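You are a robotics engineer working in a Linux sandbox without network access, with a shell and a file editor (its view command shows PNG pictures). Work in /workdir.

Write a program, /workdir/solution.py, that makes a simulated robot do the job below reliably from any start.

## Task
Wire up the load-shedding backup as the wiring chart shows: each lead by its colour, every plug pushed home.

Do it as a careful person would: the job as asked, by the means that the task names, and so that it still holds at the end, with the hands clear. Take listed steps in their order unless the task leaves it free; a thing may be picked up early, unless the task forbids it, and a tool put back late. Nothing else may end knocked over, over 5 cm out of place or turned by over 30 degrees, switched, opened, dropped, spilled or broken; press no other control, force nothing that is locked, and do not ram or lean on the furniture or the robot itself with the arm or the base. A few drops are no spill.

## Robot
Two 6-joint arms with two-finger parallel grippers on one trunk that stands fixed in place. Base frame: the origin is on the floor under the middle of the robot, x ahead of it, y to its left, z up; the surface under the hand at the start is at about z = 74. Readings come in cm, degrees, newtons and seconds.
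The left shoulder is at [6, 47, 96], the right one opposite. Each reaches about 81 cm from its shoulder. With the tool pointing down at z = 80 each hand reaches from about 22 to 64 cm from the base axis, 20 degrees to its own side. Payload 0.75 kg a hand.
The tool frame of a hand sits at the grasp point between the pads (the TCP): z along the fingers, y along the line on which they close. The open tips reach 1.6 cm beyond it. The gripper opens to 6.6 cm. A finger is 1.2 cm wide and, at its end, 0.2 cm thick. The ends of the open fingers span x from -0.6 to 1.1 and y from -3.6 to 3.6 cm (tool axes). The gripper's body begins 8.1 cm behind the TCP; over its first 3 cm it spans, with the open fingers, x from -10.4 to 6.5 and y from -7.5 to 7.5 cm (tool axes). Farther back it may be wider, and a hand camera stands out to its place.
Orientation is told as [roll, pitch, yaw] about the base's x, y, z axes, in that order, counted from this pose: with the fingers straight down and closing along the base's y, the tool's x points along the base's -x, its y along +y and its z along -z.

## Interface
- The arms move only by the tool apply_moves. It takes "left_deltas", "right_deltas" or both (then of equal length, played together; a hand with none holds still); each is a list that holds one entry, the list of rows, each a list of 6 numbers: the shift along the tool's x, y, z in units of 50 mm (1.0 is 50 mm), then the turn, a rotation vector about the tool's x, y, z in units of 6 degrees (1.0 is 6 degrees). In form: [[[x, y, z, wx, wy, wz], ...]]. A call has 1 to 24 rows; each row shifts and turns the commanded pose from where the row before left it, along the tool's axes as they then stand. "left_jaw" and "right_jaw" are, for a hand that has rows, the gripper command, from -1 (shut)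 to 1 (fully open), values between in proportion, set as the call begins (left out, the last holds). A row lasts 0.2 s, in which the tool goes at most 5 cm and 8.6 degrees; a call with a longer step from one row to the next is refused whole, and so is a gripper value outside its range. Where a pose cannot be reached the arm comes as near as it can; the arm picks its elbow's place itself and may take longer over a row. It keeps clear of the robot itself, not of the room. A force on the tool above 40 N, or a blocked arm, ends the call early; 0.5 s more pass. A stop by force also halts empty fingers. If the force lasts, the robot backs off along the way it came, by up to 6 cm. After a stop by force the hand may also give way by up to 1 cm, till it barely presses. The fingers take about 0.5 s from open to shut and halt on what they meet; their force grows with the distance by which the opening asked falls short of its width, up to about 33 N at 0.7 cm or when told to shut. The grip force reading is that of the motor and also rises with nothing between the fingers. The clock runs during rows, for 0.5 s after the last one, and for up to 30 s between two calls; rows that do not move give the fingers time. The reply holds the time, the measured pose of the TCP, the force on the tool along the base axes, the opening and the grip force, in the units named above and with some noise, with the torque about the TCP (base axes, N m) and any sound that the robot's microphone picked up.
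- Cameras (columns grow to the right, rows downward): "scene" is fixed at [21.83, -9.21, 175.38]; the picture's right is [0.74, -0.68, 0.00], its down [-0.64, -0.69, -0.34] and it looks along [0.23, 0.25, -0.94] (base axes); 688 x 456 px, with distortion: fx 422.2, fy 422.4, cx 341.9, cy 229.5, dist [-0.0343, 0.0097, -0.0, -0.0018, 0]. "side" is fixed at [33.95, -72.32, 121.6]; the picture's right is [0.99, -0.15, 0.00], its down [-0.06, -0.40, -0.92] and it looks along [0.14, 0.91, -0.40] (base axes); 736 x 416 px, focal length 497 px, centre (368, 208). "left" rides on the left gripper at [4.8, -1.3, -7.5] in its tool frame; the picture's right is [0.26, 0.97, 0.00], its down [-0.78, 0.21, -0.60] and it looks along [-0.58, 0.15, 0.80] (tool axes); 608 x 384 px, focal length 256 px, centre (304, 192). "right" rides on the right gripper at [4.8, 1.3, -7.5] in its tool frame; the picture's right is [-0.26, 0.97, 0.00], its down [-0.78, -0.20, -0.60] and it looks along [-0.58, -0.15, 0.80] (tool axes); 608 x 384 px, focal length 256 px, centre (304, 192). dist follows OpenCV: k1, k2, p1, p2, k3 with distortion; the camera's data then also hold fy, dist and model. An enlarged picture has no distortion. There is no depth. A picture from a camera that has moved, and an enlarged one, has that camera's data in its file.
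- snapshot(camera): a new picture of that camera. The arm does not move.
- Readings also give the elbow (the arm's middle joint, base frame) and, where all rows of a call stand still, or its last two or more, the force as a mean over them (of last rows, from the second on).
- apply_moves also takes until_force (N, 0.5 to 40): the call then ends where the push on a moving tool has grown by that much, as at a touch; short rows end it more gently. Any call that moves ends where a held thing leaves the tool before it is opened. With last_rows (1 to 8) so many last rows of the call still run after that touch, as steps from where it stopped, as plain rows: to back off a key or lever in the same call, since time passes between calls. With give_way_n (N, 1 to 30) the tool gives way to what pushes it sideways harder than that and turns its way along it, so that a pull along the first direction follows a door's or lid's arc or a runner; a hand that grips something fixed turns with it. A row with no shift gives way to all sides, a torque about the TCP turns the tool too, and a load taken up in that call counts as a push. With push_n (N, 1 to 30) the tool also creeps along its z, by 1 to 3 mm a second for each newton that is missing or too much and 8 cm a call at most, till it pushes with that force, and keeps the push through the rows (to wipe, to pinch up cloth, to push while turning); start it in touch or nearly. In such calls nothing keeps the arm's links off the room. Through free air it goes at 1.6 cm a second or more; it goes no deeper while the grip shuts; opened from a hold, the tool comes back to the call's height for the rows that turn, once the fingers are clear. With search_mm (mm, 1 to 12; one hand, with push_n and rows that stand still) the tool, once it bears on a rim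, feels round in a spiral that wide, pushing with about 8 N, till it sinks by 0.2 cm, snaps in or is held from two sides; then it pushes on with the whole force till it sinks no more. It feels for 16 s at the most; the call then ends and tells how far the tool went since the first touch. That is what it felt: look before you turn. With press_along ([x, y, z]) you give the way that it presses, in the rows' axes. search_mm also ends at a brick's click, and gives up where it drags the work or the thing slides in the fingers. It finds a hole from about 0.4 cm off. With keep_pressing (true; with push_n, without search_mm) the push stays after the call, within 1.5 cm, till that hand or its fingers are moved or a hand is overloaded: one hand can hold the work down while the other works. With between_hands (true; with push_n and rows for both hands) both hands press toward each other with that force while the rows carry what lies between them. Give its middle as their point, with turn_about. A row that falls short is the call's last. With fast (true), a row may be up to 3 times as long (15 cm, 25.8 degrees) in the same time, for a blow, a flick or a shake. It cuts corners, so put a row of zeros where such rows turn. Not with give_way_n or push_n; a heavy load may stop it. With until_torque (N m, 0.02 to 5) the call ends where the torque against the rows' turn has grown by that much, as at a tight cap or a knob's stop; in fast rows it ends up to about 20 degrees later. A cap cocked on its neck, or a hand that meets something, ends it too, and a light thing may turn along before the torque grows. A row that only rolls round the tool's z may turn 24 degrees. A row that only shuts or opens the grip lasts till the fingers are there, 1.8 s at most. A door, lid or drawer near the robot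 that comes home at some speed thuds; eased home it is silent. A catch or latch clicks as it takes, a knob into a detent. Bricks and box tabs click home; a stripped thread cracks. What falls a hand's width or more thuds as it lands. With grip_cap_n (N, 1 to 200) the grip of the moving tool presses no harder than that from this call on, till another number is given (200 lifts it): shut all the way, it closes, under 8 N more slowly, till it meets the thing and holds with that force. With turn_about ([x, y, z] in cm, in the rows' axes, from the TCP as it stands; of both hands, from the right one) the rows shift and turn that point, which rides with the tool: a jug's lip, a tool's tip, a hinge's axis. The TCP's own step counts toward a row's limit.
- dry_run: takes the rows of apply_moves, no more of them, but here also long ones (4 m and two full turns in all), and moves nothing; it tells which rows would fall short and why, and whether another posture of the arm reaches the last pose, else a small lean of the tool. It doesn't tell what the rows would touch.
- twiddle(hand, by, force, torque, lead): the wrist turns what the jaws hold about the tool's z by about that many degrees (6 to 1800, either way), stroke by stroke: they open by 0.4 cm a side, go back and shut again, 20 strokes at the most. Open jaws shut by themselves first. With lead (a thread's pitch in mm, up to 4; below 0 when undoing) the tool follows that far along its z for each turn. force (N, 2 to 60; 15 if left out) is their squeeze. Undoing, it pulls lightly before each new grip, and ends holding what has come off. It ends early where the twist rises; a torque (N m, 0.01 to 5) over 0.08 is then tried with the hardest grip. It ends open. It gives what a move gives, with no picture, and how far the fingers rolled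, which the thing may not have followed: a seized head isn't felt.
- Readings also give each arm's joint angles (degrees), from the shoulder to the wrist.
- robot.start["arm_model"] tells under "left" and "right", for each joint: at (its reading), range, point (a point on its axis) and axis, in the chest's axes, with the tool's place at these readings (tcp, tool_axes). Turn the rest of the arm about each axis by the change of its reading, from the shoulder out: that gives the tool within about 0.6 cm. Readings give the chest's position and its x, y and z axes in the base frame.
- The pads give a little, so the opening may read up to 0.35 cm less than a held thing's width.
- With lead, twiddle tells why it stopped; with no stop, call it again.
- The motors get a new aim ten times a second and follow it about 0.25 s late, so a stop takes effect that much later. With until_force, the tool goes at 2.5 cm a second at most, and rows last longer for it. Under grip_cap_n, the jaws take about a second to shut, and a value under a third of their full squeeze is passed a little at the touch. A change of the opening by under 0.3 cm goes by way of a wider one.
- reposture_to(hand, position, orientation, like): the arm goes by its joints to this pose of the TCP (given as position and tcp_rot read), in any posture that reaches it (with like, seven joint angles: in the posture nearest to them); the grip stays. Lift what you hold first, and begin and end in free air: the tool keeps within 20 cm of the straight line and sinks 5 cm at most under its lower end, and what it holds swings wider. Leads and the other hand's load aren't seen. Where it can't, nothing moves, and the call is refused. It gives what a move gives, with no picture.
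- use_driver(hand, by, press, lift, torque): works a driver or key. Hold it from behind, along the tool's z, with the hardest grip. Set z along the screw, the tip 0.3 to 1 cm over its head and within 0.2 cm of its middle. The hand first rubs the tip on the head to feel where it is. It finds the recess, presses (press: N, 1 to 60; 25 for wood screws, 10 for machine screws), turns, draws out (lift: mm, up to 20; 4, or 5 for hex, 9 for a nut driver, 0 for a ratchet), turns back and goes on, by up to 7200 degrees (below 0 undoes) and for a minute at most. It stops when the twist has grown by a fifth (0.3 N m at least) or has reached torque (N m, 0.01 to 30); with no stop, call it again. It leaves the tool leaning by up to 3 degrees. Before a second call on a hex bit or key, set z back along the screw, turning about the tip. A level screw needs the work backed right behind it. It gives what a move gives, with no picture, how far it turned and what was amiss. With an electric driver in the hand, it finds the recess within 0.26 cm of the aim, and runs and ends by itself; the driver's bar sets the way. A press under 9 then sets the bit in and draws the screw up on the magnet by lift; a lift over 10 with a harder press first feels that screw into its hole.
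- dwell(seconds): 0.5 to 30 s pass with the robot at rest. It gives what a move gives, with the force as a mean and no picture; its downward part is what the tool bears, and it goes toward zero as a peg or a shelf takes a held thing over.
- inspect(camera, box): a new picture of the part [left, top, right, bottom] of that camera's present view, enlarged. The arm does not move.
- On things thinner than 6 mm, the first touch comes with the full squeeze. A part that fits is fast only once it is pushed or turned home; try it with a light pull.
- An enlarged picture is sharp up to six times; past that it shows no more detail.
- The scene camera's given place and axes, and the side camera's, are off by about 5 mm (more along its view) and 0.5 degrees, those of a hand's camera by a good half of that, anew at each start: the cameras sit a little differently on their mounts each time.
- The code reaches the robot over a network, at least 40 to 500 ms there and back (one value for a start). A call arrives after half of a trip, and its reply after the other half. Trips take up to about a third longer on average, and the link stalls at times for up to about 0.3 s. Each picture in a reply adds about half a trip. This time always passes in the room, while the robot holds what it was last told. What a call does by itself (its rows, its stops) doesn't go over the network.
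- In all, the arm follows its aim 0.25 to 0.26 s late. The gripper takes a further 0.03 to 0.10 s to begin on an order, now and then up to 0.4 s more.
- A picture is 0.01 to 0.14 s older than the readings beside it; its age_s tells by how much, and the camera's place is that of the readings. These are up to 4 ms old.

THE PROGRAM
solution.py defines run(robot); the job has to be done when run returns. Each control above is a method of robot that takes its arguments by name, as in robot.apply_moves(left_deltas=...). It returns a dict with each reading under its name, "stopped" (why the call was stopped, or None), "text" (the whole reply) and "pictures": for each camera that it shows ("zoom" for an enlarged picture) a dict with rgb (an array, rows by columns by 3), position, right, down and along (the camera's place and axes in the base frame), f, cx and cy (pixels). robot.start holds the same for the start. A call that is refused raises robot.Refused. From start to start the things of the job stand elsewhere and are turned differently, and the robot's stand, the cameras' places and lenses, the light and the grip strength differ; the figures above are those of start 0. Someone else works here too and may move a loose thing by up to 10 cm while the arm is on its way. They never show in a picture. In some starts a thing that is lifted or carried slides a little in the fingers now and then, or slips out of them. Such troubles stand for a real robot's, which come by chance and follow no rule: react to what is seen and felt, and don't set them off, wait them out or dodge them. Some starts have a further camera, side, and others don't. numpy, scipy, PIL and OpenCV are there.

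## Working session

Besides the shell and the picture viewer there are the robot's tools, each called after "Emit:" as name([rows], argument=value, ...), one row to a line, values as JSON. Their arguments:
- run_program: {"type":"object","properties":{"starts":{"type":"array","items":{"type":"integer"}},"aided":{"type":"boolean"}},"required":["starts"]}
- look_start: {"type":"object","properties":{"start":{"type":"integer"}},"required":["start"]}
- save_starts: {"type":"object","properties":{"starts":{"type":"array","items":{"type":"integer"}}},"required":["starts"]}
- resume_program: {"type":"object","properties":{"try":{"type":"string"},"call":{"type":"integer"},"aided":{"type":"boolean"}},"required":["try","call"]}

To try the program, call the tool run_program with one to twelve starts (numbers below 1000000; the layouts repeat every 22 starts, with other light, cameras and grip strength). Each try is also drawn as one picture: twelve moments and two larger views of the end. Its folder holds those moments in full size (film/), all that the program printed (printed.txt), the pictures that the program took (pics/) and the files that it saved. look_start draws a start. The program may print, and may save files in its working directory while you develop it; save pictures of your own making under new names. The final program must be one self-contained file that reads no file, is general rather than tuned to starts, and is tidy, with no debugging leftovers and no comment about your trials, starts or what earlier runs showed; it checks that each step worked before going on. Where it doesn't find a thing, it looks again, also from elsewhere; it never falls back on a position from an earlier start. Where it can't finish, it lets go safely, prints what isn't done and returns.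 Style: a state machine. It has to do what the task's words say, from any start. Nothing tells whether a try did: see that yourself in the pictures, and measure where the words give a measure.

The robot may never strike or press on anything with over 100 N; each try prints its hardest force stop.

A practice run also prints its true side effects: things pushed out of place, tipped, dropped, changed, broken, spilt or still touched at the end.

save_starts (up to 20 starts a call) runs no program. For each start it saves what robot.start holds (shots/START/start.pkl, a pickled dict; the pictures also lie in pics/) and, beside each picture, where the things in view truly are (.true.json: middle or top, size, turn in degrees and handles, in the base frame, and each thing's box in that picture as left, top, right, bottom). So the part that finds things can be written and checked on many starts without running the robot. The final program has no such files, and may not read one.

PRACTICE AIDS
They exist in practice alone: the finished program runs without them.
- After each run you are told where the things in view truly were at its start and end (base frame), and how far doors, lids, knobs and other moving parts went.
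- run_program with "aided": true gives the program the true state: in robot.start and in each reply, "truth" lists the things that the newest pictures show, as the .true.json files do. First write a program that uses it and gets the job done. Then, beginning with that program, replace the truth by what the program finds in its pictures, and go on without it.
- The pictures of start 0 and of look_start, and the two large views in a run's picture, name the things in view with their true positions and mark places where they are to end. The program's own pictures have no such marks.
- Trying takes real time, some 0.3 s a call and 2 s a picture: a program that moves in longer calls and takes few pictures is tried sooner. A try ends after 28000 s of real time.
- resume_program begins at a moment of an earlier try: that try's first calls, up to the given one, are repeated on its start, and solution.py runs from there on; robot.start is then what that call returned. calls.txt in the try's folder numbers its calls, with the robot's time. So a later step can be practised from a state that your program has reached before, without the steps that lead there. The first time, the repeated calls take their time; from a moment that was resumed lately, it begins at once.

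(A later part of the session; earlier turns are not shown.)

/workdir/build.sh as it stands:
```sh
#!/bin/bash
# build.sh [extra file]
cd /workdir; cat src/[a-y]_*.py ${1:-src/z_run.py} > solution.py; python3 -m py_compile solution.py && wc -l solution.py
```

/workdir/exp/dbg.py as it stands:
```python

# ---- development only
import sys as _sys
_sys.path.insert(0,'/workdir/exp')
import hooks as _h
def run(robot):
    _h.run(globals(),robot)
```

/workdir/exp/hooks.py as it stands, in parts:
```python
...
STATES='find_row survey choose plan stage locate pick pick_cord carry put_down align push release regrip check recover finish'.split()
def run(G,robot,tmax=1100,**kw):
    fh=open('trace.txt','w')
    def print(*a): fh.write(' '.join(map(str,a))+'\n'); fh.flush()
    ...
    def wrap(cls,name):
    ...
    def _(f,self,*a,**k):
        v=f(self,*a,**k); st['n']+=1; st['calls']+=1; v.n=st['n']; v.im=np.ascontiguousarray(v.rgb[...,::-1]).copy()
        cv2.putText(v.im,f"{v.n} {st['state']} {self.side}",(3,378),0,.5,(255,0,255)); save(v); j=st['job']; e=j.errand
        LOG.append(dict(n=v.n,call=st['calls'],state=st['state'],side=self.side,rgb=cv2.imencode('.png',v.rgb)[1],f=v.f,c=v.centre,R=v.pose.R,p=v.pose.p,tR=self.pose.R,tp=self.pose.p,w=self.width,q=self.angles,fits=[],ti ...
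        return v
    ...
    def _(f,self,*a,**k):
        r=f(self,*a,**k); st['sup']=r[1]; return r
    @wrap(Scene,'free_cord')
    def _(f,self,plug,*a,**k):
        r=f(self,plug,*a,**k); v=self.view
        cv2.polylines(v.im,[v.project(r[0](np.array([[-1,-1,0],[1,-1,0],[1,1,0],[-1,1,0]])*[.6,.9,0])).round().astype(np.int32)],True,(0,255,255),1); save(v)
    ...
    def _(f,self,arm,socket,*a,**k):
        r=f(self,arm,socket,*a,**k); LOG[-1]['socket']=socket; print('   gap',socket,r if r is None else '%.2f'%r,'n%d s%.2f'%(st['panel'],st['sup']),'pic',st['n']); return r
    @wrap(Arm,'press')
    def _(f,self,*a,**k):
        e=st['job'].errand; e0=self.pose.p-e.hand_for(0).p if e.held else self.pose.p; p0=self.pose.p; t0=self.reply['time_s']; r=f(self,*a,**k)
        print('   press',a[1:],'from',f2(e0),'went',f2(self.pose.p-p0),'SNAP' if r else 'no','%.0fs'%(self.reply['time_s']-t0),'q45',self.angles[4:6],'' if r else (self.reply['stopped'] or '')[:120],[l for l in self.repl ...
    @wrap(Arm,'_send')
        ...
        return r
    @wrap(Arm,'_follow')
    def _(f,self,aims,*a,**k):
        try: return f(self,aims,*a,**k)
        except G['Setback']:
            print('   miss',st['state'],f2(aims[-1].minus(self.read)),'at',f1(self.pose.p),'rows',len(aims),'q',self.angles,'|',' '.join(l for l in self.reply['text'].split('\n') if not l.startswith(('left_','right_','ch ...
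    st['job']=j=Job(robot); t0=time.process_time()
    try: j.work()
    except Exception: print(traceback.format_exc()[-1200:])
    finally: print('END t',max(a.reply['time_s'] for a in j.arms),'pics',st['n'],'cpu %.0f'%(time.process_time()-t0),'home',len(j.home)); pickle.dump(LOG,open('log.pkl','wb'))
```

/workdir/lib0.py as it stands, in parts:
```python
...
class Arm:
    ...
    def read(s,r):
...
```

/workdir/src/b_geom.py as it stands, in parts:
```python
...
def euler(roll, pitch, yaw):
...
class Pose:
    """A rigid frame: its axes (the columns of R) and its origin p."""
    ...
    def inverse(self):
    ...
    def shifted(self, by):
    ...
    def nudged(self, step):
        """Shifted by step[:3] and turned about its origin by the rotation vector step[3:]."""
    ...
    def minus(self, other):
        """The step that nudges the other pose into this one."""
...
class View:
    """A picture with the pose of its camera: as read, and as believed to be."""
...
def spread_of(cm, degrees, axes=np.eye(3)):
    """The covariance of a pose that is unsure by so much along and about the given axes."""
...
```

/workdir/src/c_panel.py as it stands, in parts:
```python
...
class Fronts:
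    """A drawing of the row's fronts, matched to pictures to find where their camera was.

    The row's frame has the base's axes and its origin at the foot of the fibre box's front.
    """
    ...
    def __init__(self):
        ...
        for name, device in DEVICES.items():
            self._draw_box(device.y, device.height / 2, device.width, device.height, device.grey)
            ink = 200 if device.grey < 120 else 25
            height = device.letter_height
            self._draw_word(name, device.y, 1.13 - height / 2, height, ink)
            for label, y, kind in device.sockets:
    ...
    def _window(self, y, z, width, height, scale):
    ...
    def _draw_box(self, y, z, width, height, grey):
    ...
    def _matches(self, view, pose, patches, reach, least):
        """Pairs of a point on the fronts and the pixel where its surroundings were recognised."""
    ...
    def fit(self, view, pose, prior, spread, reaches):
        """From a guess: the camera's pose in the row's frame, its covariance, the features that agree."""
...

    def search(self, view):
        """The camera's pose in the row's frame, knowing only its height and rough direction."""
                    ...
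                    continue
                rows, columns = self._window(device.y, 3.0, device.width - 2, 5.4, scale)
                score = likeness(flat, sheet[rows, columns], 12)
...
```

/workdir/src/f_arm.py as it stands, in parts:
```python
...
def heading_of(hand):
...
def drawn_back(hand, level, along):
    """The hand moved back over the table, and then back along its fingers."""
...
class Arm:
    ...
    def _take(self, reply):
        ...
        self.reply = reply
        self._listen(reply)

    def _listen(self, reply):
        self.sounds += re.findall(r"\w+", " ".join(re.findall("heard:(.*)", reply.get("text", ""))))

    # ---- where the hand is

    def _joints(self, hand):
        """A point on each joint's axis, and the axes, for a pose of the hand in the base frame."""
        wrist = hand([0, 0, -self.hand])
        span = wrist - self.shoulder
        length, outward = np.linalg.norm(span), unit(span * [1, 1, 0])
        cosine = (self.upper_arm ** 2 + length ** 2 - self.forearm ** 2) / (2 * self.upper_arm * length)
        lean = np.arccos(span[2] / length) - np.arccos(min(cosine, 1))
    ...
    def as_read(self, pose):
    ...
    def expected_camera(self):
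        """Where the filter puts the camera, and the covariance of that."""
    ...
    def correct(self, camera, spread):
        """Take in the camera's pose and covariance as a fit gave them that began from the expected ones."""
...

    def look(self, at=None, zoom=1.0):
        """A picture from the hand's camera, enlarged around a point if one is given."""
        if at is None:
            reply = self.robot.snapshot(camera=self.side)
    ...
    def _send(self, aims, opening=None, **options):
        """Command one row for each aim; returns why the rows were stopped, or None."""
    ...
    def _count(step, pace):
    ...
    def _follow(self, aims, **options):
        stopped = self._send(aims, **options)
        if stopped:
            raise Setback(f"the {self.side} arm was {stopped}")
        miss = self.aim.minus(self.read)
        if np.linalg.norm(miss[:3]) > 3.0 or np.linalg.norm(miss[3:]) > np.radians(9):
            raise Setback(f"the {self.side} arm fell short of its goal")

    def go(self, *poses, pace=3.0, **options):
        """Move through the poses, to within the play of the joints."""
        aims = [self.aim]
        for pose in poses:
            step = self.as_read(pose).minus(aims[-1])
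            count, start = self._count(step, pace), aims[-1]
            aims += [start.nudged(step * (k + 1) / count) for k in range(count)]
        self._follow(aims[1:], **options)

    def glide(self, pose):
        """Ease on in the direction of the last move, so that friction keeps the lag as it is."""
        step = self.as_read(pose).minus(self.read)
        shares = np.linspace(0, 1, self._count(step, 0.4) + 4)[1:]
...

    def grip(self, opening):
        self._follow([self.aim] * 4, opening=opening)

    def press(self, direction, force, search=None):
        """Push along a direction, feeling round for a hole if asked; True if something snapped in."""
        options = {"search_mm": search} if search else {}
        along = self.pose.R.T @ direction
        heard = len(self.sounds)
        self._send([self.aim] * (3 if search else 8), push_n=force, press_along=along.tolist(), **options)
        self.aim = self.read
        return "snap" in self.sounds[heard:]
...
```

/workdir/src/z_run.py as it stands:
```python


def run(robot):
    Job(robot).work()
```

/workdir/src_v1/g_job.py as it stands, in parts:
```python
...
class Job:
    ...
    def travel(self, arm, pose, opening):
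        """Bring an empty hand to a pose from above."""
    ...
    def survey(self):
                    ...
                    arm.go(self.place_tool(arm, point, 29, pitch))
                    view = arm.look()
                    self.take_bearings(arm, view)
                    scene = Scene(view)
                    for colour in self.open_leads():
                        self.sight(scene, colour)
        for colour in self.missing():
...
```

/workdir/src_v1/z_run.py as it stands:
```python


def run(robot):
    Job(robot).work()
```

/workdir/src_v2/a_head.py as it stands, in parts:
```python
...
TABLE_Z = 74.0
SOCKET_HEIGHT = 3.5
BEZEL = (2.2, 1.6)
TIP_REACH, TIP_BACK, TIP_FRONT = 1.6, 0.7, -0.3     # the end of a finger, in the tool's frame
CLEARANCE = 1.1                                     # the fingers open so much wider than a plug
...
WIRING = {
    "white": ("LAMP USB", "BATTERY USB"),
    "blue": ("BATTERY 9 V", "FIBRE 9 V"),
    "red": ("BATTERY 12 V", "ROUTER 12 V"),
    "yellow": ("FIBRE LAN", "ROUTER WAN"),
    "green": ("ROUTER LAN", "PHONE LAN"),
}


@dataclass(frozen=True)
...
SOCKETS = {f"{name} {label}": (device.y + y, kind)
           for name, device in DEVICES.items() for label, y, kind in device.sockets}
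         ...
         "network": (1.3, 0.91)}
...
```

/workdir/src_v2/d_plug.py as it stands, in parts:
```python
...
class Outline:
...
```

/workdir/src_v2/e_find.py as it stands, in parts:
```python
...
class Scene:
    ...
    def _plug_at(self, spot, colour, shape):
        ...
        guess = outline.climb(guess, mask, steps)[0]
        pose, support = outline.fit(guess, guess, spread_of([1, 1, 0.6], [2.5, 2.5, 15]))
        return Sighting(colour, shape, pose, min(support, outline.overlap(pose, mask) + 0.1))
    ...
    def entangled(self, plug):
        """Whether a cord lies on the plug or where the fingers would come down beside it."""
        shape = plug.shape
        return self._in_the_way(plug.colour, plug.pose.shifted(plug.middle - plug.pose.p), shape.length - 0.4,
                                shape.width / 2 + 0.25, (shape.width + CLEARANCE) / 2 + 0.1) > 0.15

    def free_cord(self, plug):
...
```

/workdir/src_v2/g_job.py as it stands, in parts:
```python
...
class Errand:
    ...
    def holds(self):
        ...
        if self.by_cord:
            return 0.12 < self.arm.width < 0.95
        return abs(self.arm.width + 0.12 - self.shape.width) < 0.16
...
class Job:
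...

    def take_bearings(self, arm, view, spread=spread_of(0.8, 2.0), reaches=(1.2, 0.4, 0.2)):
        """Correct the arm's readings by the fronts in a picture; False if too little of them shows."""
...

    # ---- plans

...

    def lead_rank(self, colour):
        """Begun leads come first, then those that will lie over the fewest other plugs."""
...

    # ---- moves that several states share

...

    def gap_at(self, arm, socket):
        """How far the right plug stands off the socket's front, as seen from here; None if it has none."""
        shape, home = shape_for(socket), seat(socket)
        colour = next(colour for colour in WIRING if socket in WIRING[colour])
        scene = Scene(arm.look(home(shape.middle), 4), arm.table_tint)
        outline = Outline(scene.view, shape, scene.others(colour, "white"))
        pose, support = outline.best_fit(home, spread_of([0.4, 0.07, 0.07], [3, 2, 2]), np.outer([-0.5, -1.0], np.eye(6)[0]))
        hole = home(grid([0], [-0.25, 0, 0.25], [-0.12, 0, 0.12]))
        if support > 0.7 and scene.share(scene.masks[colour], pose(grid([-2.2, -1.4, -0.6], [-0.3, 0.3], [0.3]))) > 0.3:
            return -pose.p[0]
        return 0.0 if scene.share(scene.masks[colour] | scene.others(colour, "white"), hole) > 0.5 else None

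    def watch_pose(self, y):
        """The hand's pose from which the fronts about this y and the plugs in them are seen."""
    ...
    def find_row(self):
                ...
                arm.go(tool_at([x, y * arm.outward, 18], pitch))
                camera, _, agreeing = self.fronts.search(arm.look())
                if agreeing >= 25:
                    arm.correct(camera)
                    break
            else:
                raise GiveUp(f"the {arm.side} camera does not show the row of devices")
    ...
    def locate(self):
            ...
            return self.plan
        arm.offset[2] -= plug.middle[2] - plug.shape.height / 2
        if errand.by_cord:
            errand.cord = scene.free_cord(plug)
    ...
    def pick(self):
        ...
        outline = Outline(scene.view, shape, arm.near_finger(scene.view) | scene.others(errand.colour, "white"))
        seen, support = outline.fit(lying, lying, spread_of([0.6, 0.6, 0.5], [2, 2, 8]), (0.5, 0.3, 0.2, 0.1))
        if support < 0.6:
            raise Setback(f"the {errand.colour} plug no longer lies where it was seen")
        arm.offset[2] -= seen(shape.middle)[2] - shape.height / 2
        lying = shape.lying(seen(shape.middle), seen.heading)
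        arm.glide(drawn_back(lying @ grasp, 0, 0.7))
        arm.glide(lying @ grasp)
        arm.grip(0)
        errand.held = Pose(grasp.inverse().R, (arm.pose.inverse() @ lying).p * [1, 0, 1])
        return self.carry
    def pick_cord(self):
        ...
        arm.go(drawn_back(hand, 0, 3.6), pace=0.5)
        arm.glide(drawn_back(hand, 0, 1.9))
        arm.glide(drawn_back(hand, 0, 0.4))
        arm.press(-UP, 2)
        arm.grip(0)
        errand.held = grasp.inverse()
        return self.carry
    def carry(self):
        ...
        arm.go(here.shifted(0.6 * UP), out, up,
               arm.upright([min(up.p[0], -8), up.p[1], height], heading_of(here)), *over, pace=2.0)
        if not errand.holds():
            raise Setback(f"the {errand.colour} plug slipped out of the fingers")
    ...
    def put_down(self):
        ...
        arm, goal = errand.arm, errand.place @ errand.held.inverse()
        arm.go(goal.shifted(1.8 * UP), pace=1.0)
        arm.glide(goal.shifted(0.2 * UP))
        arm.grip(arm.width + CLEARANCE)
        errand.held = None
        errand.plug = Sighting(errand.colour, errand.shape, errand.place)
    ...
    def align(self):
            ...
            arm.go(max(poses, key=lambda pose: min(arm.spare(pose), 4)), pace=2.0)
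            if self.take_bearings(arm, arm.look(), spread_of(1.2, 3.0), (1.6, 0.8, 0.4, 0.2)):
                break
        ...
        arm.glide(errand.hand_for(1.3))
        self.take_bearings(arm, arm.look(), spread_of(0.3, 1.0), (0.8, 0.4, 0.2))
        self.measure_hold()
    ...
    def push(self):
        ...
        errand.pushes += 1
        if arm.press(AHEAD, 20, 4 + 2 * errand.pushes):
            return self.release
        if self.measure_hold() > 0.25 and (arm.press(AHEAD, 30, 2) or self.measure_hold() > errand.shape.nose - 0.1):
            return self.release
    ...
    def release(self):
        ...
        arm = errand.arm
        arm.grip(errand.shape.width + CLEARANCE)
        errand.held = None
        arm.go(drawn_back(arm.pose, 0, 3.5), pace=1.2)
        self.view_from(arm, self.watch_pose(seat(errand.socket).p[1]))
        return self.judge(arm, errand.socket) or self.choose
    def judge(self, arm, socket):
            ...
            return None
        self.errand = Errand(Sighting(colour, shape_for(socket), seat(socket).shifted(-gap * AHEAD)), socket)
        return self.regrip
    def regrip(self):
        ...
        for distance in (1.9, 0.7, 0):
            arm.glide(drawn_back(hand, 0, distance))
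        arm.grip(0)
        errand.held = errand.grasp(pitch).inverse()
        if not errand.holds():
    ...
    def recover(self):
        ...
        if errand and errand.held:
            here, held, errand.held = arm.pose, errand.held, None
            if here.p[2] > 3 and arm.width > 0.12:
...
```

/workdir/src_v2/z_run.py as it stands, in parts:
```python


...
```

View /workdir/tmp/m.png

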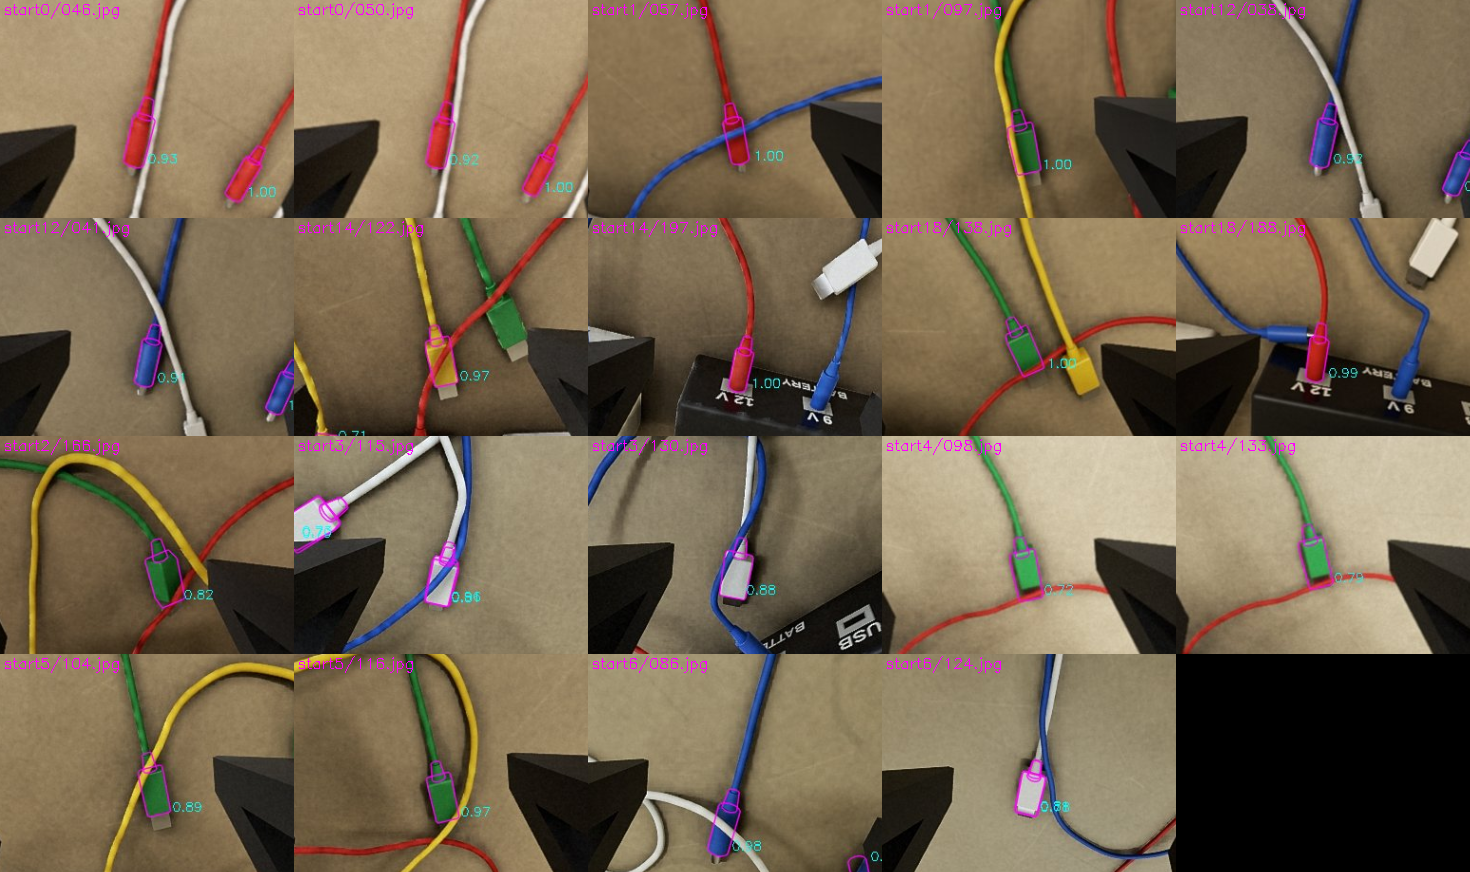

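```bash
cd /workdir && python3 - <<'E'
def edit(p,pairs):
    s=open(p).read()
    for a,b in pairs:
        assert s.count(a)==1,(p,a,s.count(a))
        s=s.replace(a,b)
    open(p,'w').write(s)
edit('src/a_head.py',[("SOCKET_HEIGHT = 3.5\n","FEET, SOCKET_HEIGHT, NAME_HEIGHT = 0.3, 3.8, 1.43   # over the table\n")])
edit('src/c_panel.py',[
("its origin at the foot of the fibre box's front.","its origin on the table under the fibre box's front."),
("self._draw_box(device.y, device.height / 2,","self._draw_box(device.y, FEET + device.height / 2,"),
("device.y, 1.13 - height / 2","device.y, NAME_HEIGHT - height / 2"),
("self._window(device.y, 3.0, device.width - 2, 5.4, scale)","self._window(device.y, 3.3, device.width - 2, 5.4, scale)"),
("    def search(self, view):",'''    def shows_hole(self, view, socket):
        """Whether the socket's empty hole is seen."""
        y, kind = SOCKETS[socket]
        patch = y, SOCKET_HEIGHT, HOLES[kind][0] + 0.5, HOLES[kind][1] + 0.5
        return len(self._matches(view, view.pose, [patch], 0.35, 0.8)[0]) > 0

    def search(self, view):'''),
])
edit('src/e_find.py',[
("spread_of([1, 1, 0.6], [2.5, 2.5, 15])","spread_of([1, 1, 0.15], [2.5, 2.5, 15])"),
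('''        shape = plug.shape
        return self._in_the_way(plug.colour, plug.pose.shifted(plug.middle - plug.pose.p), shape.length - 0.4,
                                shape.width / 2 + 0.25, (shape.width + CLEARANCE) / 2 + 0.1) > 0.15
''','''        half, frame = plug.shape.width / 2, Pose(plug.pose.R, plug.pose([-1.6, 0, 0]))
        return self._in_the_way(plug.colour, frame, 2.0, half + 0.25, half + CLEARANCE / 2 + 0.1) > 0.15
'''),
])
edit('src/f_arm.py',[
('''        self._listen(reply)
        view = View(reply["pictures"][self.side if at is None else "zoom"])
        self.read = view.read @ self.mount.inverse()
        view.pose = self.pose @ self.eye
        return view
''','''        self._listen(reply)
        return View(reply["pictures"][self.side if at is None else "zoom"])

    def look(self, at=None, zoom=1.0):
        """A picture from the hand's camera at rest, enlarged around a point if one is given."""
        for _ in range(3):
            view, before = self._picture(at, zoom), self.read
            self.read = view.read @ self.mount.inverse()
            if np.linalg.norm(self.read.p - before.p) < 0.12:
                break
        view.pose = self.pose @ self.eye
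        return view
'''),
('''    def look(self, at=None, zoom=1.0):
        """A picture from the hand's camera, enlarged around a point if one is given."""
''','''    def _picture(self, at, zoom):
'''),
('''        stopped = self._send(aims, **options)
        if stopped:
            raise Setback(f"the {self.side} arm was {stopped}")
        miss = self.aim.minus(self.read)
        if np.linalg.norm(miss[:3]) > 3.0 or np.linalg.norm(miss[3:]) > np.radians(9):
            raise Setback(f"the {self.side} arm fell short of its goal")

    def go(self, *poses, pace=3.0, **options):
        """Move through the poses, to within the play of the joints."""
        aims = [self.aim]
        for pose in poses:
            step = self.as_read(pose).minus(aims[-1])
            count, start = self._count(step, pace), aims[-1]
            aims += [start.nudged(step * (k + 1) / count) for k in range(count)]
        self._follow(aims[1:], **options)
''','''        stopped = self._send(aims, **options)
        if stopped:
            raise Setback(f"the {self.side} arm was {stopped}")

    def go(self, *poses, pace=3.0, **options):
        """Move through the poses, to within the play of the joints; pace is in cm a row."""
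        for route in (poses, poses[-1:]):
            aims = [self.aim]
            for pose in route:
                step = self.as_read(pose).minus(aims[-1])
                count, start = self._count(step, pace), aims[-1]
                aims += [start.nudged(step * (k + 1) / count) for k in range(count)]
            self._follow(aims[1:], **options)
            miss = self.aim.minus(self.read)
            if np.linalg.norm(miss[:3]) < 2.5 and np.linalg.norm(miss[3:]) < np.radians(8):
                return
            self.aim = self.read
        raise Setback(f"the {self.side} arm fell short of its goal")
'''),
('''    def grip(self, opening):
        self._follow([self.aim] * 4, opening=opening)
''','''    def shut(self, force=200):
        self._follow([self.aim] * 4, opening=0, grip_cap_n=force)

    def let_go(self):
        self._follow([self.aim] * 3, opening=self.width + CLEARANCE + 0.1)
'''),
('''    def press(self, direction, force, search=None):
        """Push along a direction, feeling round for a hole if asked; True if something snapped in."""
        options = {"search_mm": search} if search else {}
        along = self.pose.R.T @ direction
        heard = len(self.sounds)
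        self._send([self.aim] * (3 if search else 8), push_n=force, press_along=along.tolist(), **options)
''','''    def press(self, force, search):
        """Push toward the row, feeling round for a hole; True if something snapped in."""
        heard, along = len(self.sounds), self.pose.R.T @ AHEAD
        self._send([self.aim] * 3, push_n=force, press_along=along.tolist(), search_mm=search)
'''),
])
E
python3 - <<'E'
def edit(p,pairs):
    s=open(p).read()
    for a,b in pairs:
        assert s.count(a)==1,(p,a,s.count(a))
        s=s.replace(a,b)
    open(p,'w').write(s)
p='/workdir/src/g_job.py'
s=open(p).read()
def between(a,b): i=s.index(a); return s[i:s.index(b,i)]
edit(p,[
(between("    def take_bearings(","    # ---- plans"),'''    def take_bearings(self, arm, view):
        """Correct the arm's readings by the fronts in a picture; False if too little of them shows."""
        for reaches in ((0.8, 0.4, 0.2), (2.5, 1.0, 0.4, 0.2)):
            camera, spread, agreeing = self.fronts.fit(view, view.pose, *arm.expected_camera(), reaches)
            if agreeing >= 7:
                arm.correct(camera, spread)
                view.pose = camera
                return True
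        return False

'''),
(between("    def lead_rank(","    # ---- moves that"),'''    def travel(self, colour):
        """How far along the row the lead's loose plugs have to go."""
        return abs(np.mean([plug.middle[1] for plug in self.loose[colour]])
                   - np.mean([SOCKETS[socket][0] for socket in self.empty_sockets(colour)]))

    def lead_rank(self, colour):
        """Begun leads come first, then those that will cover the fewest plugs with far to go."""
        left, right = (SOCKETS[socket][0] for socket in WIRING[colour])
        covered = sum(np.clip(min(left - plug.middle[1], plug.middle[1] - right) / 4 + 1, 0, 1)
                      * (5 + self.travel(other))
                      for other in self.open_leads() if other != colour for plug in self.loose[other])
        begun = len(self.loose[colour]) == 1 or (self.errand and self.errand.colour == colour)
        return self.troubles[colour] // 5, not begun, covered - self.travel(colour)

'''),
(between("    def gap_at(","    def watch_pose("),'''    def gap_at(self, arm, socket):
        """How far the socket's plug stands off its front: infinite if it has none, None if unclear."""
        shape, home = shape_for(socket), seat(socket)
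        scene = Scene(arm.look(home(shape.middle), 4), arm.table_tint)
        if self.fronts.shows_hole(scene.view, socket):
            return np.inf
        outline = Outline(scene.view, shape, scene.others(COLOUR_OF[socket], "white"))
        pose, support = outline.best_fit(home, spread_of([0.4, 0.07, 0.07], [3, 2, 2]),
                                         np.outer([-0.5, -1.0], np.eye(6)[0]))
        return -pose.p[0] if support > 0.7 else None

'''),
('''                camera, _, agreeing = self.fronts.search(arm.look())
                if agreeing >= 25:
                    arm.correct(camera)
                    break
''','''                view = arm.look()
                view.pose, _, agreeing = self.fronts.search(view)
                if agreeing >= 25 and self.take_bearings(arm, view):
                    break
'''),
("        arm.offset[2] -= plug.middle[2] - plug.shape.height / 2\n",""),
('''        seen, support = outline.fit(lying, lying, spread_of([0.6, 0.6, 0.5], [2, 2, 8]), (0.5, 0.3, 0.2, 0.1))
''','''        seen, support = outline.best_fit(lying, spread_of([0.5, 0.5, 0.25], [3, 3, 8]),
                                         np.vstack([np.eye(6)[:2], -np.eye(6)[:2]]) * 0.5)
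'''),
('''        arm.offset[2] -= seen(shape.middle)[2] - shape.height / 2
        lying = shape.lying(seen(shape.middle), seen.heading)
''','''        R = euler(0, 0, seen.heading)
        lying = Pose(R, seen(shape.middle) - R @ shape.middle)
'''),
('''        arm.glide(lying @ grasp)
        arm.grip(0)
''','''        arm.glide(lying @ grasp)
        arm.shut()
'''),
('''        arm.glide(drawn_back(hand, 0, 1.9))
        arm.glide(drawn_back(hand, 0, 0.4))
        arm.press(-UP, 2)
        arm.grip(0)
''','''        for distance in (1.9, 0.7, -0.2):
            arm.glide(drawn_back(hand, 0, distance))
        arm.shut(10)
'''),
("heading_of(here)), *over, pace=2.0)","heading_of(here)), *over,\n               pace=1.0 if errand.by_cord else 2.0)"),
('''        arm.go(goal.shifted(1.8 * UP), pace=1.0)
        arm.glide(goal.shifted(0.2 * UP))
        arm.grip(arm.width + CLEARANCE)
''','''        trailing = [goal.shifted(4 * UP + 2 * errand.place.R[:, 0])] if errand.by_cord else []
        arm.go(*trailing, goal.shifted(1.8 * UP), pace=1.0)
        arm.glide(goal.shifted(0.2 * UP))
        arm.let_go()
'''),
("arm.look(), spread_of(1.2, 3.0), (1.6, 0.8, 0.4, 0.2)):","arm.look()):"),
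("arm.look(), spread_of(0.3, 1.0), (0.8, 0.4, 0.2))","arm.look())"),
("arm.press(AHEAD, 20,","arm.press(20,"),("arm.press(AHEAD, 30, 2)","arm.press(30, 2)"),
('''        arm.grip(errand.shape.width + CLEARANCE)
        errand.held = None
        arm.go(drawn_back(arm.pose, 0, 3.5), pace=1.2)
''','''        arm.let_go()
        errand.held = None
        self.home.add(errand.socket)
        arm.go(drawn_back(arm.pose, 0, 3.5), pace=1.2)
'''),
(between('''        colour = next(colour for colour in WIRING if socket in WIRING[colour])
        gap =''',"        self.errand = Errand(Sighting(colour"),'''        colour, gap = COLOUR_OF[socket], self.gap_at(arm, socket)
        if gap is None:
            self.view_from(arm, self.watch_pose(0.85 * seat(socket).p[1] + 2 * arm.outward))
            gap = self.gap_at(arm, socket)
        if gap is None or gap < 0.25:
            self.failures_in_a_row[colour] = 0
            return None
        print(f"The {colour} plug is not home in {socket}.")
        self.home.discard(socket)
        self.troubles[colour] += 1
        self.checked = False
        if gap == np.inf or self.troubles[colour] >= PATIENCE:
            return None
'''),
('''            arm.glide(drawn_back(hand, 0, distance))
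        arm.grip(0)
        errand.held = errand.grasp(pitch)''','''            arm.glide(drawn_back(hand, 0, distance))
        arm.shut()
        errand.held = errand.grasp(pitch)'''),
("            arm.grip(arm.width + CLEARANCE)\n        self.rise(arm)","            arm.let_go()\n        self.rise(arm)"),
("here, held, errand.held = arm.pose, errand.held, None","here, errand.held = arm.pose, None"),
("return 0.12 < self.arm.width < 0.95","return 0.1 < self.arm.width < 0.7"),
])
edit('/workdir/src/a_head.py',[('''    "green": ("ROUTER LAN", "PHONE LAN"),
}
''','''    "green": ("ROUTER LAN", "PHONE LAN"),
}
COLOUR_OF = {socket: colour for colour, sockets in WIRING.items() for socket in sockets}
''')])
edit('/workdir/exp/hooks.py',[
("print('   press',a[1:]","print('   press',a"),
("tint=self.table_tint,","tint=self.table_tint,rR=v.read.R,rp=v.read.p,err=self.errors.copy(),off=self.offset.copy(),"),
("""    @wrap(Arm,'_follow')
    def _(f,self,aims,*a,**k):
        try: return f(self,aims,*a,**k)
        except G['Setback']:
            print('   miss',st['state'],f2(aims[-1].minus(self.read)),'at',f1(self.pose.p),'rows',len(aims),'q',self.angles,'|',' '.join(l for l in self.reply['text'].split('\\n') if not l.startswith(('left_','right_','chest','time_s')))[:300]); raise
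""","""    @wrap(Arm,'_follow')
    def _(f,self,aims,*a,**k):
        bad=True
        try:
            r=f(self,aims,*a,**k); m=aims[-1].minus(self.read); bad=np.linalg.norm(m[:3])>2.5 or np.linalg.norm(m[3:])>.14; return r
        finally:
            if bad: print('   miss',st['state'],f2(aims[-1].minus(self.read)),'at',f1(self.pose.p),'rows',len(aims),'call',st['calls'],'q',self.angles,'|',' '.join(l for l in self.reply['text'].split('\\n') if not l.startswith(('left','right','chest','time_s')))[:300])
    @wrap(Arm,'_picture')
    def _(f,self,*a,**k):
        st['calls']+=1; return f(self,*a,**k)
"""),
("st['n']+=1; st['calls']+=1; v.n","st['n']+=1; v.n"),
("r if r is None else '%.2f'%r","r if r is None else '%.2f'%r"),
("r=f(self,*a,**k); st['sup']=r[1]; return r\n","r=f(self,*a,**k); st['sup']=r[1]\n        if st['state']=='pick': d=a[0].inverse()@r[0]; print('   close s%.2f'%r[1],f2(d(self.shape.middle)-self.shape.middle),f1(ang(d)),'pic',st['n'])\n        return r\n"),
])
E
cat > tmp/sum.py <<'E'
import sys,glob,re,collections
W=int(sys.argv[2]) if len(sys.argv)>2 else 130; N=int(sys.argv[3]) if len(sys.argv)>3 else 7
for f in sorted(glob.glob(f'/workdir/runs/{sys.argv[1]}_start*/trace.txt'),key=lambda f:int(re.search(r'start(\d+)',f)[1])):
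    L=open(f).read().split('\n'); n=lambda k:sum(k in l for l in L)
    print('#',f.split('/')[-2],L[-2],'| snaps',n('SNAP'),'shifts',sum('SHIFT' in l and 'pick_cord' not in l for l in L),'cords',n(' pick_cord'),'surveys',n('-- survey'),'setb',n('Setback'))
    ctx=''; k=0
    for l in L:
        if l.startswith('=='): ctx=l[3:].split(' at')[0]+' t'+l.split(' t ')[1].split()[0]
        if any(k in l for k in('Setback','!!','miss','not home','nowhere','Trace','Error','TMAX',' None ')) or ('press' in l and 'SNAP' not in l):
            k+=1
            if k<=N: print('   ',ctx,'|',l.strip().replace('Setback: ','')[:W])
E
./build.sh exp/dbg.py; cat > tmp/t_hole.py <<'E'
from S import *
F=Fronts()
for d in ('020_start1','020_start18','020_start4','020_start3','020_start5'):
    out=[]
    for e in getlog(d):
        if e['state'] in('check','release') and e['f']>900:
            v=logview(e); v.pose=v.pose.shifted(.3*UP); y,kind=SOCKETS[e['socket']]
            out.append('%d%s'%(e['n'],'H' if F.shows_hole(v,e['socket']) else ''))
    print(d,' '.join(out))
E
python3 tmp/t_hole.py
```

```text
1513 solution.py
020_start1 20 29 37 46 54 87 96 109 118 144 146 147 149 150 152 153 154 156 185 187 189 191 192 194
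020_start18 19 28 43 54 62 70 72 73 75H 77 100 137 149 155 157 158 160 161 163 170 171 173
020_start4 19 27 35 44 53 62 84 137 139 140 141 143 145 147 172 174 175H
020_start3 44 53 61 70 81 90 100 109 128 140H 142 143 145 146 148 149 150 152 161 162 164 165 167 168 169 171
020_start5 28 36 54 62 78 86 94 103 114 127 129 131 132 133 135 136 138 139 140 142 151 152 154 155 157 158 159 161
```

```bash
cd /workdir && sed -i 's/tmax=1100/tmax=800/' exp/hooks.py && ./build.sh exp/dbg.py
```

```text
1513 solution.py
```

Emit:
run_program(starts=[0,1,2,3,4,6,12,18])

```text
start 0: the program ran to its end; ended at 805 s after 451 calls; force stops 0; side effects: none; picture: runs/023_start0/film.png
truly, at the start (base frame, cm): blue lead middle [36.6, 37.5, 74.2]; blue plug middle [47.6, 43.4, 74.6], turned -83.0 degrees; blue plug middle [48.7, 34.3, 74.6], turned -83.0 degrees; white lead middle [35.6, 20.7, 74.2]; white plug middle [44.6, 27.9, 74.4], turned -81.0 degrees; white plug middle [48.9, 19.3, 74.5], turned -75.0 degrees; red lead middle [29.7, 18.4, 74.3]; red plug middle [40.6, 23.7, 74.6], turned -85.0 degrees; red plug middle [41.7, 16.6, 74.6], turned -77.0 degrees; green lead middle [38.1, -7.3, 74.3]; green plug middle [49.1, -1.1, 74.6], turned -82.0 degrees; green plug middle [50.4, -10.2, 74.6], turned -82.0 degrees; yellow lead middle [36.9, -12.3, 74.3]; yellow plug middle [48.2, -6.5, 74.6], turned -84.0 degrees; yellow plug middle [49.1, -15.6, 74.6], turned -84.0 degrees
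truly, at the end (base frame, cm): blue lead middle [46.6, 20.0, 75.8]; blue plug middle [57.6, 28.5, 77.8], turned -90.0 degrees; blue plug middle [57.6, 12.0, 77.8], turned -90.0 degrees; white lead middle [39.6, 23.5, 74.5]; white plug middle [49.6, 33.1, 74.4], turned -93.0 degrees; white plug middle [51.4, 15.5, 74.6], turned -90.0 degrees; red lead middle [48.0, 9.5, 75.8]; red plug middle [57.6, 22.5, 77.8], turned -89.0 degrees; red plug middle [57.6, -3.5, 77.8], turned -90.0 degrees; green lead middle [46.3, -21.5, 75.8]; green plug middle [57.8, -15.5, 77.8], turned -89.0 degrees; green plug middle [57.8, -27.0, 77.8], turned -90.0 degrees; yellow lead middle [46.5, -1.6, 75.7]; yellow plug middle [57.8, 6.0, 77.8], turned -90.0 degrees; yellow plug middle [57.8, -9.5, 77.8], turned -90.0 degrees

start 1: the program ran to its end; ended at 713 s after 463 calls; force stops 0; side effects: none; picture: runs/023_start1/film.png
truly, at the start (base frame, cm): blue lead middle [27.7, 15.0, 74.3]; blue plug middle [39.9, 17.2, 74.6], turned -100.0 degrees; blue plug middle [38.4, 8.9, 74.6], turned -101.0 degrees; white lead middle [34.7, 11.4, 74.2]; white plug middle [47.3, 12.5, 74.4], turned -106.0 degrees; white plug middle [44.2, 3.9, 74.5], turned -104.0 degrees; red lead middle [31.5, -3.6, 74.2]; red plug middle [44.0, -2.9, 74.6], turned -108.0 degrees; red plug middle [41.1, -11.6, 74.6], turned -108.0 degrees; green lead middle [32.3, -18.9, 74.3]; green plug middle [44.9, -18.6, 74.6], turned -110.0 degrees; green plug middle [41.8, -27.2, 74.6], turned -110.0 degrees; yellow lead middle [33.9, -40.1, 74.3]; yellow plug middle [45.7, -35.4, 74.6], turned -90.0 degrees; yellow plug middle [45.7, -44.6, 74.6], turned -90.0 degrees
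truly, at the end (base frame, cm): blue lead middle [45.3, 1.2, 76.8]; blue plug middle [52.6, 8.5, 77.8], turned -90.0 degrees; blue plug middle [52.6, -7.9, 77.8], turned 88.0 degrees; white lead middle [41.3, 20.4, 76.0]; white plug middle [52.5, 26.5, 77.8], turned -90.0 degrees; white plug middle [52.6, 14.5, 77.9], turned -90.0 degrees; red lead middle [42.9, -10.7, 75.9]; red plug middle [52.6, 2.5, 77.7], turned -89.0 degrees; red plug middle [52.6, -23.4, 77.8], turned -91.0 degrees; green lead middle [42.8, -37.1, 76.3]; green plug middle [52.8, -35.5, 77.8], turned -90.0 degrees; green plug middle [52.8, -47.0, 77.8], turned -90.0 degrees; yellow lead middle [41.6, -22.8, 75.9]; yellow plug middle [52.8, -14.0, 77.8], turned -90.0 degrees; yellow plug middle [52.8, -29.5, 77.8], turned -90.0 degrees

start 2: the program ran to its end; ended at 529 s after 358 calls; force stops 0; side effects: none; picture: runs/023_start2/film.png
truly, at the start (base frame, cm): blue lead middle [31.6, 32.7, 74.4]; blue plug middle [44.4, 34.4, 74.6], turned -106.0 degrees; blue plug middle [40.2, 22.2, 74.6], turned -124.0 degrees; white lead middle [34.7, 21.9, 74.2]; white plug middle [44.3, 30.4, 74.4], turned -70.0 degrees; white plug middle [46.7, 20.9, 74.5], turned -72.0 degrees; red lead middle [34.6, -3.5, 74.2]; red plug middle [41.0, 7.3, 74.6], turned -52.0 degrees; red plug middle [46.6, 0.0, 74.6], turned -52.0 degrees; green lead middle [30.6, -16.3, 74.3]; green plug middle [42.2, -11.2, 74.6], turned -87.0 degrees; green plug middle [42.6, -20.4, 74.6], turned -87.0 degrees; yellow lead middle [31.8, -29.6, 74.3]; yellow plug middle [43.5, -24.6, 74.6], turned -88.0 degrees; yellow plug middle [43.7, -33.8, 74.6], turned -88.0 degrees
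truly, at the end (base frame, cm): blue lead middle [41.6, 10.1, 75.8]; blue plug middle [52.6, 18.5, 77.8], turned -90.0 degrees; blue plug middle [52.6, 2.0, 77.8], turned -90.0 degrees; white lead middle [41.3, 30.7, 76.0]; white plug middle [52.5, 36.5, 77.8], turned -90.0 degrees; white plug middle [52.6, 24.5, 77.8], turned -90.0 degrees; red lead middle [43.0, -0.6, 75.8]; red plug middle [52.6, 12.5, 77.8], turned -90.0 degrees; red plug middle [52.6, -13.5, 77.8], turned -90.0 degrees; green lead middle [41.5, -29.8, 75.8]; green plug middle [52.8, -25.5, 77.8], turned -90.0 degrees; green plug middle [52.8, -37.0, 77.8], turned -90.0 degrees; yellow lead middle [42.8, -15.3, 76.2]; yellow plug middle [52.8, -4.0, 77.8], turned -90.0 degrees; yellow plug middle [52.8, -19.5, 77.8], turned -90.0 degrees

start 3: the program ran to its end; ended at 600 s after 404 calls; force stops 0; side effects: none; picture: runs/023_start3/film.png
truly, at the start (base frame, cm): blue lead middle [34.1, 30.7, 74.2]; blue plug middle [45.2, 35.7, 74.6], turned -93.0 degrees; blue plug middle [46.3, 26.0, 74.6], turned -92.0 degrees; white lead middle [33.9, 29.0, 74.4]; white plug middle [46.6, 30.3, 74.4], turned -104.0 degrees; white plug middle [43.3, 21.4, 74.5], turned -101.0 degrees; red lead middle [31.0, 14.5, 74.2]; red plug middle [43.5, 14.1, 74.6], turned -114.0 degrees; red plug middle [39.8, 5.6, 74.6], turned -114.0 degrees; green lead middle [37.6, -9.8, 74.3]; green plug middle [48.7, -3.8, 74.6], turned -83.0 degrees; green plug middle [49.8, -13.0, 74.6], turned -83.0 degrees; yellow lead middle [29.2, -18.6, 74.3]; yellow plug middle [41.8, -18.4, 74.6], turned -111.0 degrees; yellow plug middle [38.6, -27.1, 74.6], turned -111.0 degrees
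truly, at the end (base frame, cm): blue lead middle [41.5, 20.1, 76.1]; blue plug middle [52.6, 28.5, 77.8], turned -90.0 degrees; blue plug middle [52.6, 12.0, 77.8], turned -91.0 degrees; white lead middle [41.3, 40.4, 76.0]; white plug middle [52.5, 46.5, 77.8], turned -90.0 degrees; white plug middle [52.6, 34.5, 77.8], turned -90.0 degrees; red lead middle [43.0, 9.4, 75.7]; red plug middle [52.6, 22.5, 77.8], turned -90.0 degrees; red plug middle [52.6, -3.5, 77.8], turned -91.0 degrees; green lead middle [41.5, -19.6, 75.8]; green plug middle [52.8, -15.5, 77.8], turned -90.0 degrees; green plug middle [52.8, -27.0, 77.8], turned -90.0 degrees; yellow lead middle [42.8, -5.2, 76.0]; yellow plug middle [52.8, 6.0, 77.8], turned -90.0 degrees; yellow plug middle [52.8, -9.5, 77.8], turned -90.0 degrees

start 4: the program ran to its end; ended at 820 s after 496 calls; force stops 0; side effects: none; picture: runs/023_start4/film.png
truly, at the start (base frame, cm): blue lead middle [36.0, 23.6, 74.3]; blue plug middle [48.2, 26.1, 74.6], turned -97.0 degrees; blue plug middle [46.7, 17.1, 74.6], turned -103.0 degrees; white lead middle [36.3, 18.7, 74.2]; white plug middle [48.7, 21.1, 74.4], turned -101.0 degrees; white plug middle [46.4, 12.1, 74.5], turned -98.0 degrees; red lead middle [26.8, 9.8, 74.3]; red plug middle [36.7, 17.8, 74.7], turned -75.0 degrees; red plug middle [39.4, 7.6, 74.6], turned -76.0 degrees; green lead middle [25.6, -6.8, 74.2]; green plug middle [38.1, -8.7, 74.6], turned -120.0 degrees; green plug middle [33.5, -16.7, 74.6], turned -120.0 degrees; yellow lead middle [33.6, -24.1, 74.3]; yellow plug middle [46.2, -25.9, 74.6], turned -119.0 degrees; yellow plug middle [41.6, -33.9, 74.6], turned -119.0 degrees
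truly, at the end (base frame, cm): blue lead middle [42.6, 12.3, 75.7]; blue plug middle [52.6, 18.5, 77.8], turned -90.0 degrees; blue plug middle [52.6, 2.0, 77.7], turned -90.0 degrees; white lead middle [45.0, 24.5, 76.5]; white plug middle [52.5, 36.5, 77.8], turned -90.0 degrees; white plug middle [52.6, 24.5, 77.8], turned -90.0 degrees; red lead middle [42.9, -0.4, 75.6]; red plug middle [52.6, 12.5, 77.8], turned -90.0 degrees; red plug middle [52.6, -13.5, 77.7], turned -91.0 degrees; green lead middle [43.4, -27.8, 76.1]; green plug middle [52.8, -25.5, 77.8], turned -90.0 degrees; green plug middle [52.8, -37.0, 77.8], turned -90.0 degrees; yellow lead middle [41.7, -12.2, 75.8]; yellow plug middle [52.8, -4.0, 77.8], turned -91.0 degrees; yellow plug middle [52.8, -19.5, 77.8], turned -90.0 degrees

start 6: the program ran to its end; ended at 813 s after 466 calls; force stops 2, the hardest at 43 N; side effects: none; picture: runs/023_start6/film.png
truly, at the start (base frame, cm): blue lead middle [37.4, 47.6, 74.2]; blue plug middle [49.9, 47.4, 74.6], turned -112.0 degrees; blue plug middle [46.4, 38.9, 74.6], turned -112.0 degrees; white lead middle [33.1, 24.2, 74.2]; white plug middle [45.2, 26.4, 74.4], turned -102.0 degrees; white plug middle [43.5, 17.3, 74.5], turned -102.0 degrees; red lead middle [35.0, 8.5, 74.4]; red plug middle [47.0, 12.2, 74.6], turned -98.0 degrees; red plug middle [45.8, 3.1, 74.6], turned -98.0 degrees; green lead middle [25.9, -3.6, 74.2]; green plug middle [35.8, 4.2, 74.6], turned -73.0 degrees; green plug middle [38.5, -4.7, 74.6], turned -73.0 degrees; yellow lead middle [27.3, -31.9, 74.2]; yellow plug middle [34.9, -21.8, 74.6], turned -58.0 degrees; yellow plug middle [39.8, -29.6, 74.6], turned -58.0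 degrees
truly, at the end (base frame, cm): blue lead middle [43.1, 18.9, 76.3]; blue plug middle [52.6, 23.5, 77.8], turned -91.0 degrees; blue plug middle [52.6, 7.0, 77.8], turned -90.0 degrees; white lead middle [41.5, 34.0, 75.8]; white plug middle [52.4, 41.5, 77.7], turned -89.0 degrees; white plug middle [52.6, 29.5, 77.8], turned -90.0 degrees; red lead middle [46.8, 0.7, 77.5]; red plug middle [52.4, -8.4, 77.7], turned -91.0 degrees; red plug middle [52.6, 17.4, 77.8], turned -85.0 degrees; green lead middle [46.6, -19.0, 77.2]; green plug middle [52.8, -20.5, 77.8], turned -90.0 degrees; green plug middle [52.8, -31.9, 77.8], turned -91.0 degrees; yellow lead middle [45.3, -8.3, 76.5]; yellow plug middle [52.7, 0.9, 77.8], turned -88.0 degrees; yellow plug middle [52.8, -14.5, 77.8], turned -90.0 degrees

start 12: the program ran to its end; ended at 804 s after 468 calls; force stops 0; side effects: none; picture: runs/023_start12/film.png
truly, at the start (base frame, cm): blue lead middle [29.8, 33.3, 74.2]; blue plug middle [42.1, 31.2, 74.6], turned -121.0 degrees; blue plug middle [37.3, 23.3, 74.6], turned -121.0 degrees; white lead middle [33.6, 13.8, 74.2]; white plug middle [44.0, 20.5, 74.4], turned -79.0 degrees; white plug middle [45.8, 11.5, 74.5], turned -79.0 degrees; red lead middle [37.1, 0.1, 74.2]; red plug middle [48.7, 4.7, 74.6], turned -89.0 degrees; red plug middle [48.8, -4.5, 74.6], turned -89.0 degrees; green lead middle [32.4, -11.9, 74.3]; green plug middle [40.3, -1.8, 74.7], turned -59.0 degrees; green plug middle [45.0, -10.3, 74.6], turned -61.0 degrees; yellow lead middle [34.3, -25.8, 74.3]; yellow plug middle [46.9, -26.3, 74.6], turned -114.0 degrees; yellow plug middle [43.2, -34.7, 74.6], turned -114.0 degrees
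truly, at the end (base frame, cm): blue lead middle [43.0, 13.8, 76.0]; blue plug middle [52.6, 18.5, 77.8], turned -90.0 degrees; blue plug middle [52.6, 2.0, 77.8], turned -91.0 degrees; white lead middle [41.6, 28.8, 75.9]; white plug middle [52.5, 36.5, 77.8], turned -90.0 degrees; white plug middle [52.6, 24.5, 77.8], turned -90.0 degrees; red lead middle [43.0, -0.1, 77.0]; red plug middle [52.6, 12.5, 77.8], turned -90.0 degrees; red plug middle [52.6, -13.5, 77.8], turned 89.0 degrees; green lead middle [42.5, -27.4, 76.5]; green plug middle [52.8, -25.5, 77.8], turned -90.0 degrees; green plug middle [52.8, -37.0, 77.8], turned -90.0 degrees; yellow lead middle [41.8, -13.0, 75.9]; yellow plug middle [52.8, -4.0, 77.8], turned -90.0 degrees; yellow plug middle [52.8, -19.5, 77.8], turned -90.0 degrees

start 18: the program ran to its end; ended at 586 s after 395 calls; force stops 0; side effects: none; picture: runs/023_start18/film.png
truly, at the start (base frame, cm): blue lead middle [28.8, 47.9, 74.2]; blue plug middle [41.2, 49.8, 74.6], turned -103.0 degrees; blue plug middle [39.1, 40.8, 74.6], turned -103.0 degrees; white lead middle [27.3, 33.4, 74.2]; white plug middle [39.6, 32.2, 74.4], turned -117.0 degrees; white plug middle [35.5, 24.0, 74.5], turned -117.0 degrees; red lead middle [27.3, 7.9, 74.2]; red plug middle [35.6, 17.2, 74.6], turned -64.0 degrees; red plug middle [39.7, 9.0, 74.6], turned -64.0 degrees; green lead middle [30.7, -11.2, 74.3]; green plug middle [37.7, -0.7, 74.6], turned -55.0 degrees; green plug middle [43.0, -8.2, 74.6], turned -55.0 degrees; yellow lead middle [31.9, -32.4, 74.3]; yellow plug middle [38.3, -21.5, 74.6], turned -52.0 degrees; yellow plug middle [44.0, -28.7, 74.6], turned -52.0 degrees
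truly, at the end (base frame, cm): blue lead middle [38.1, 23.9, 76.0]; blue plug middle [47.6, 28.5, 77.8], turned -90.0 degrees; blue plug middle [47.6, 12.0, 77.8], turned -90.0 degrees; white lead middle [36.6, 39.0, 75.9]; white plug middle [47.5, 46.5, 77.8], turned -90.0 degrees; white plug middle [47.6, 34.5, 77.8], turned -90.0 degrees; red lead middle [37.9, 9.4, 75.9]; red plug middle [47.6, 22.5, 77.8], turned -89.0 degrees; red plug middle [47.6, -3.5, 77.8], turned -90.0 degrees; green lead middle [36.5, -19.8, 75.7]; green plug middle [47.8, -15.5, 77.8], turned -90.0 degrees; green plug middle [47.8, -27.0, 77.8], turned -90.0 degrees; yellow lead middle [37.9, -5.4, 76.3]; yellow plug middle [47.8, 6.0, 77.8], turned -90.0 degrees; yellow plug middle [47.8, -9.5, 77.8], turned -90.0 degrees
```

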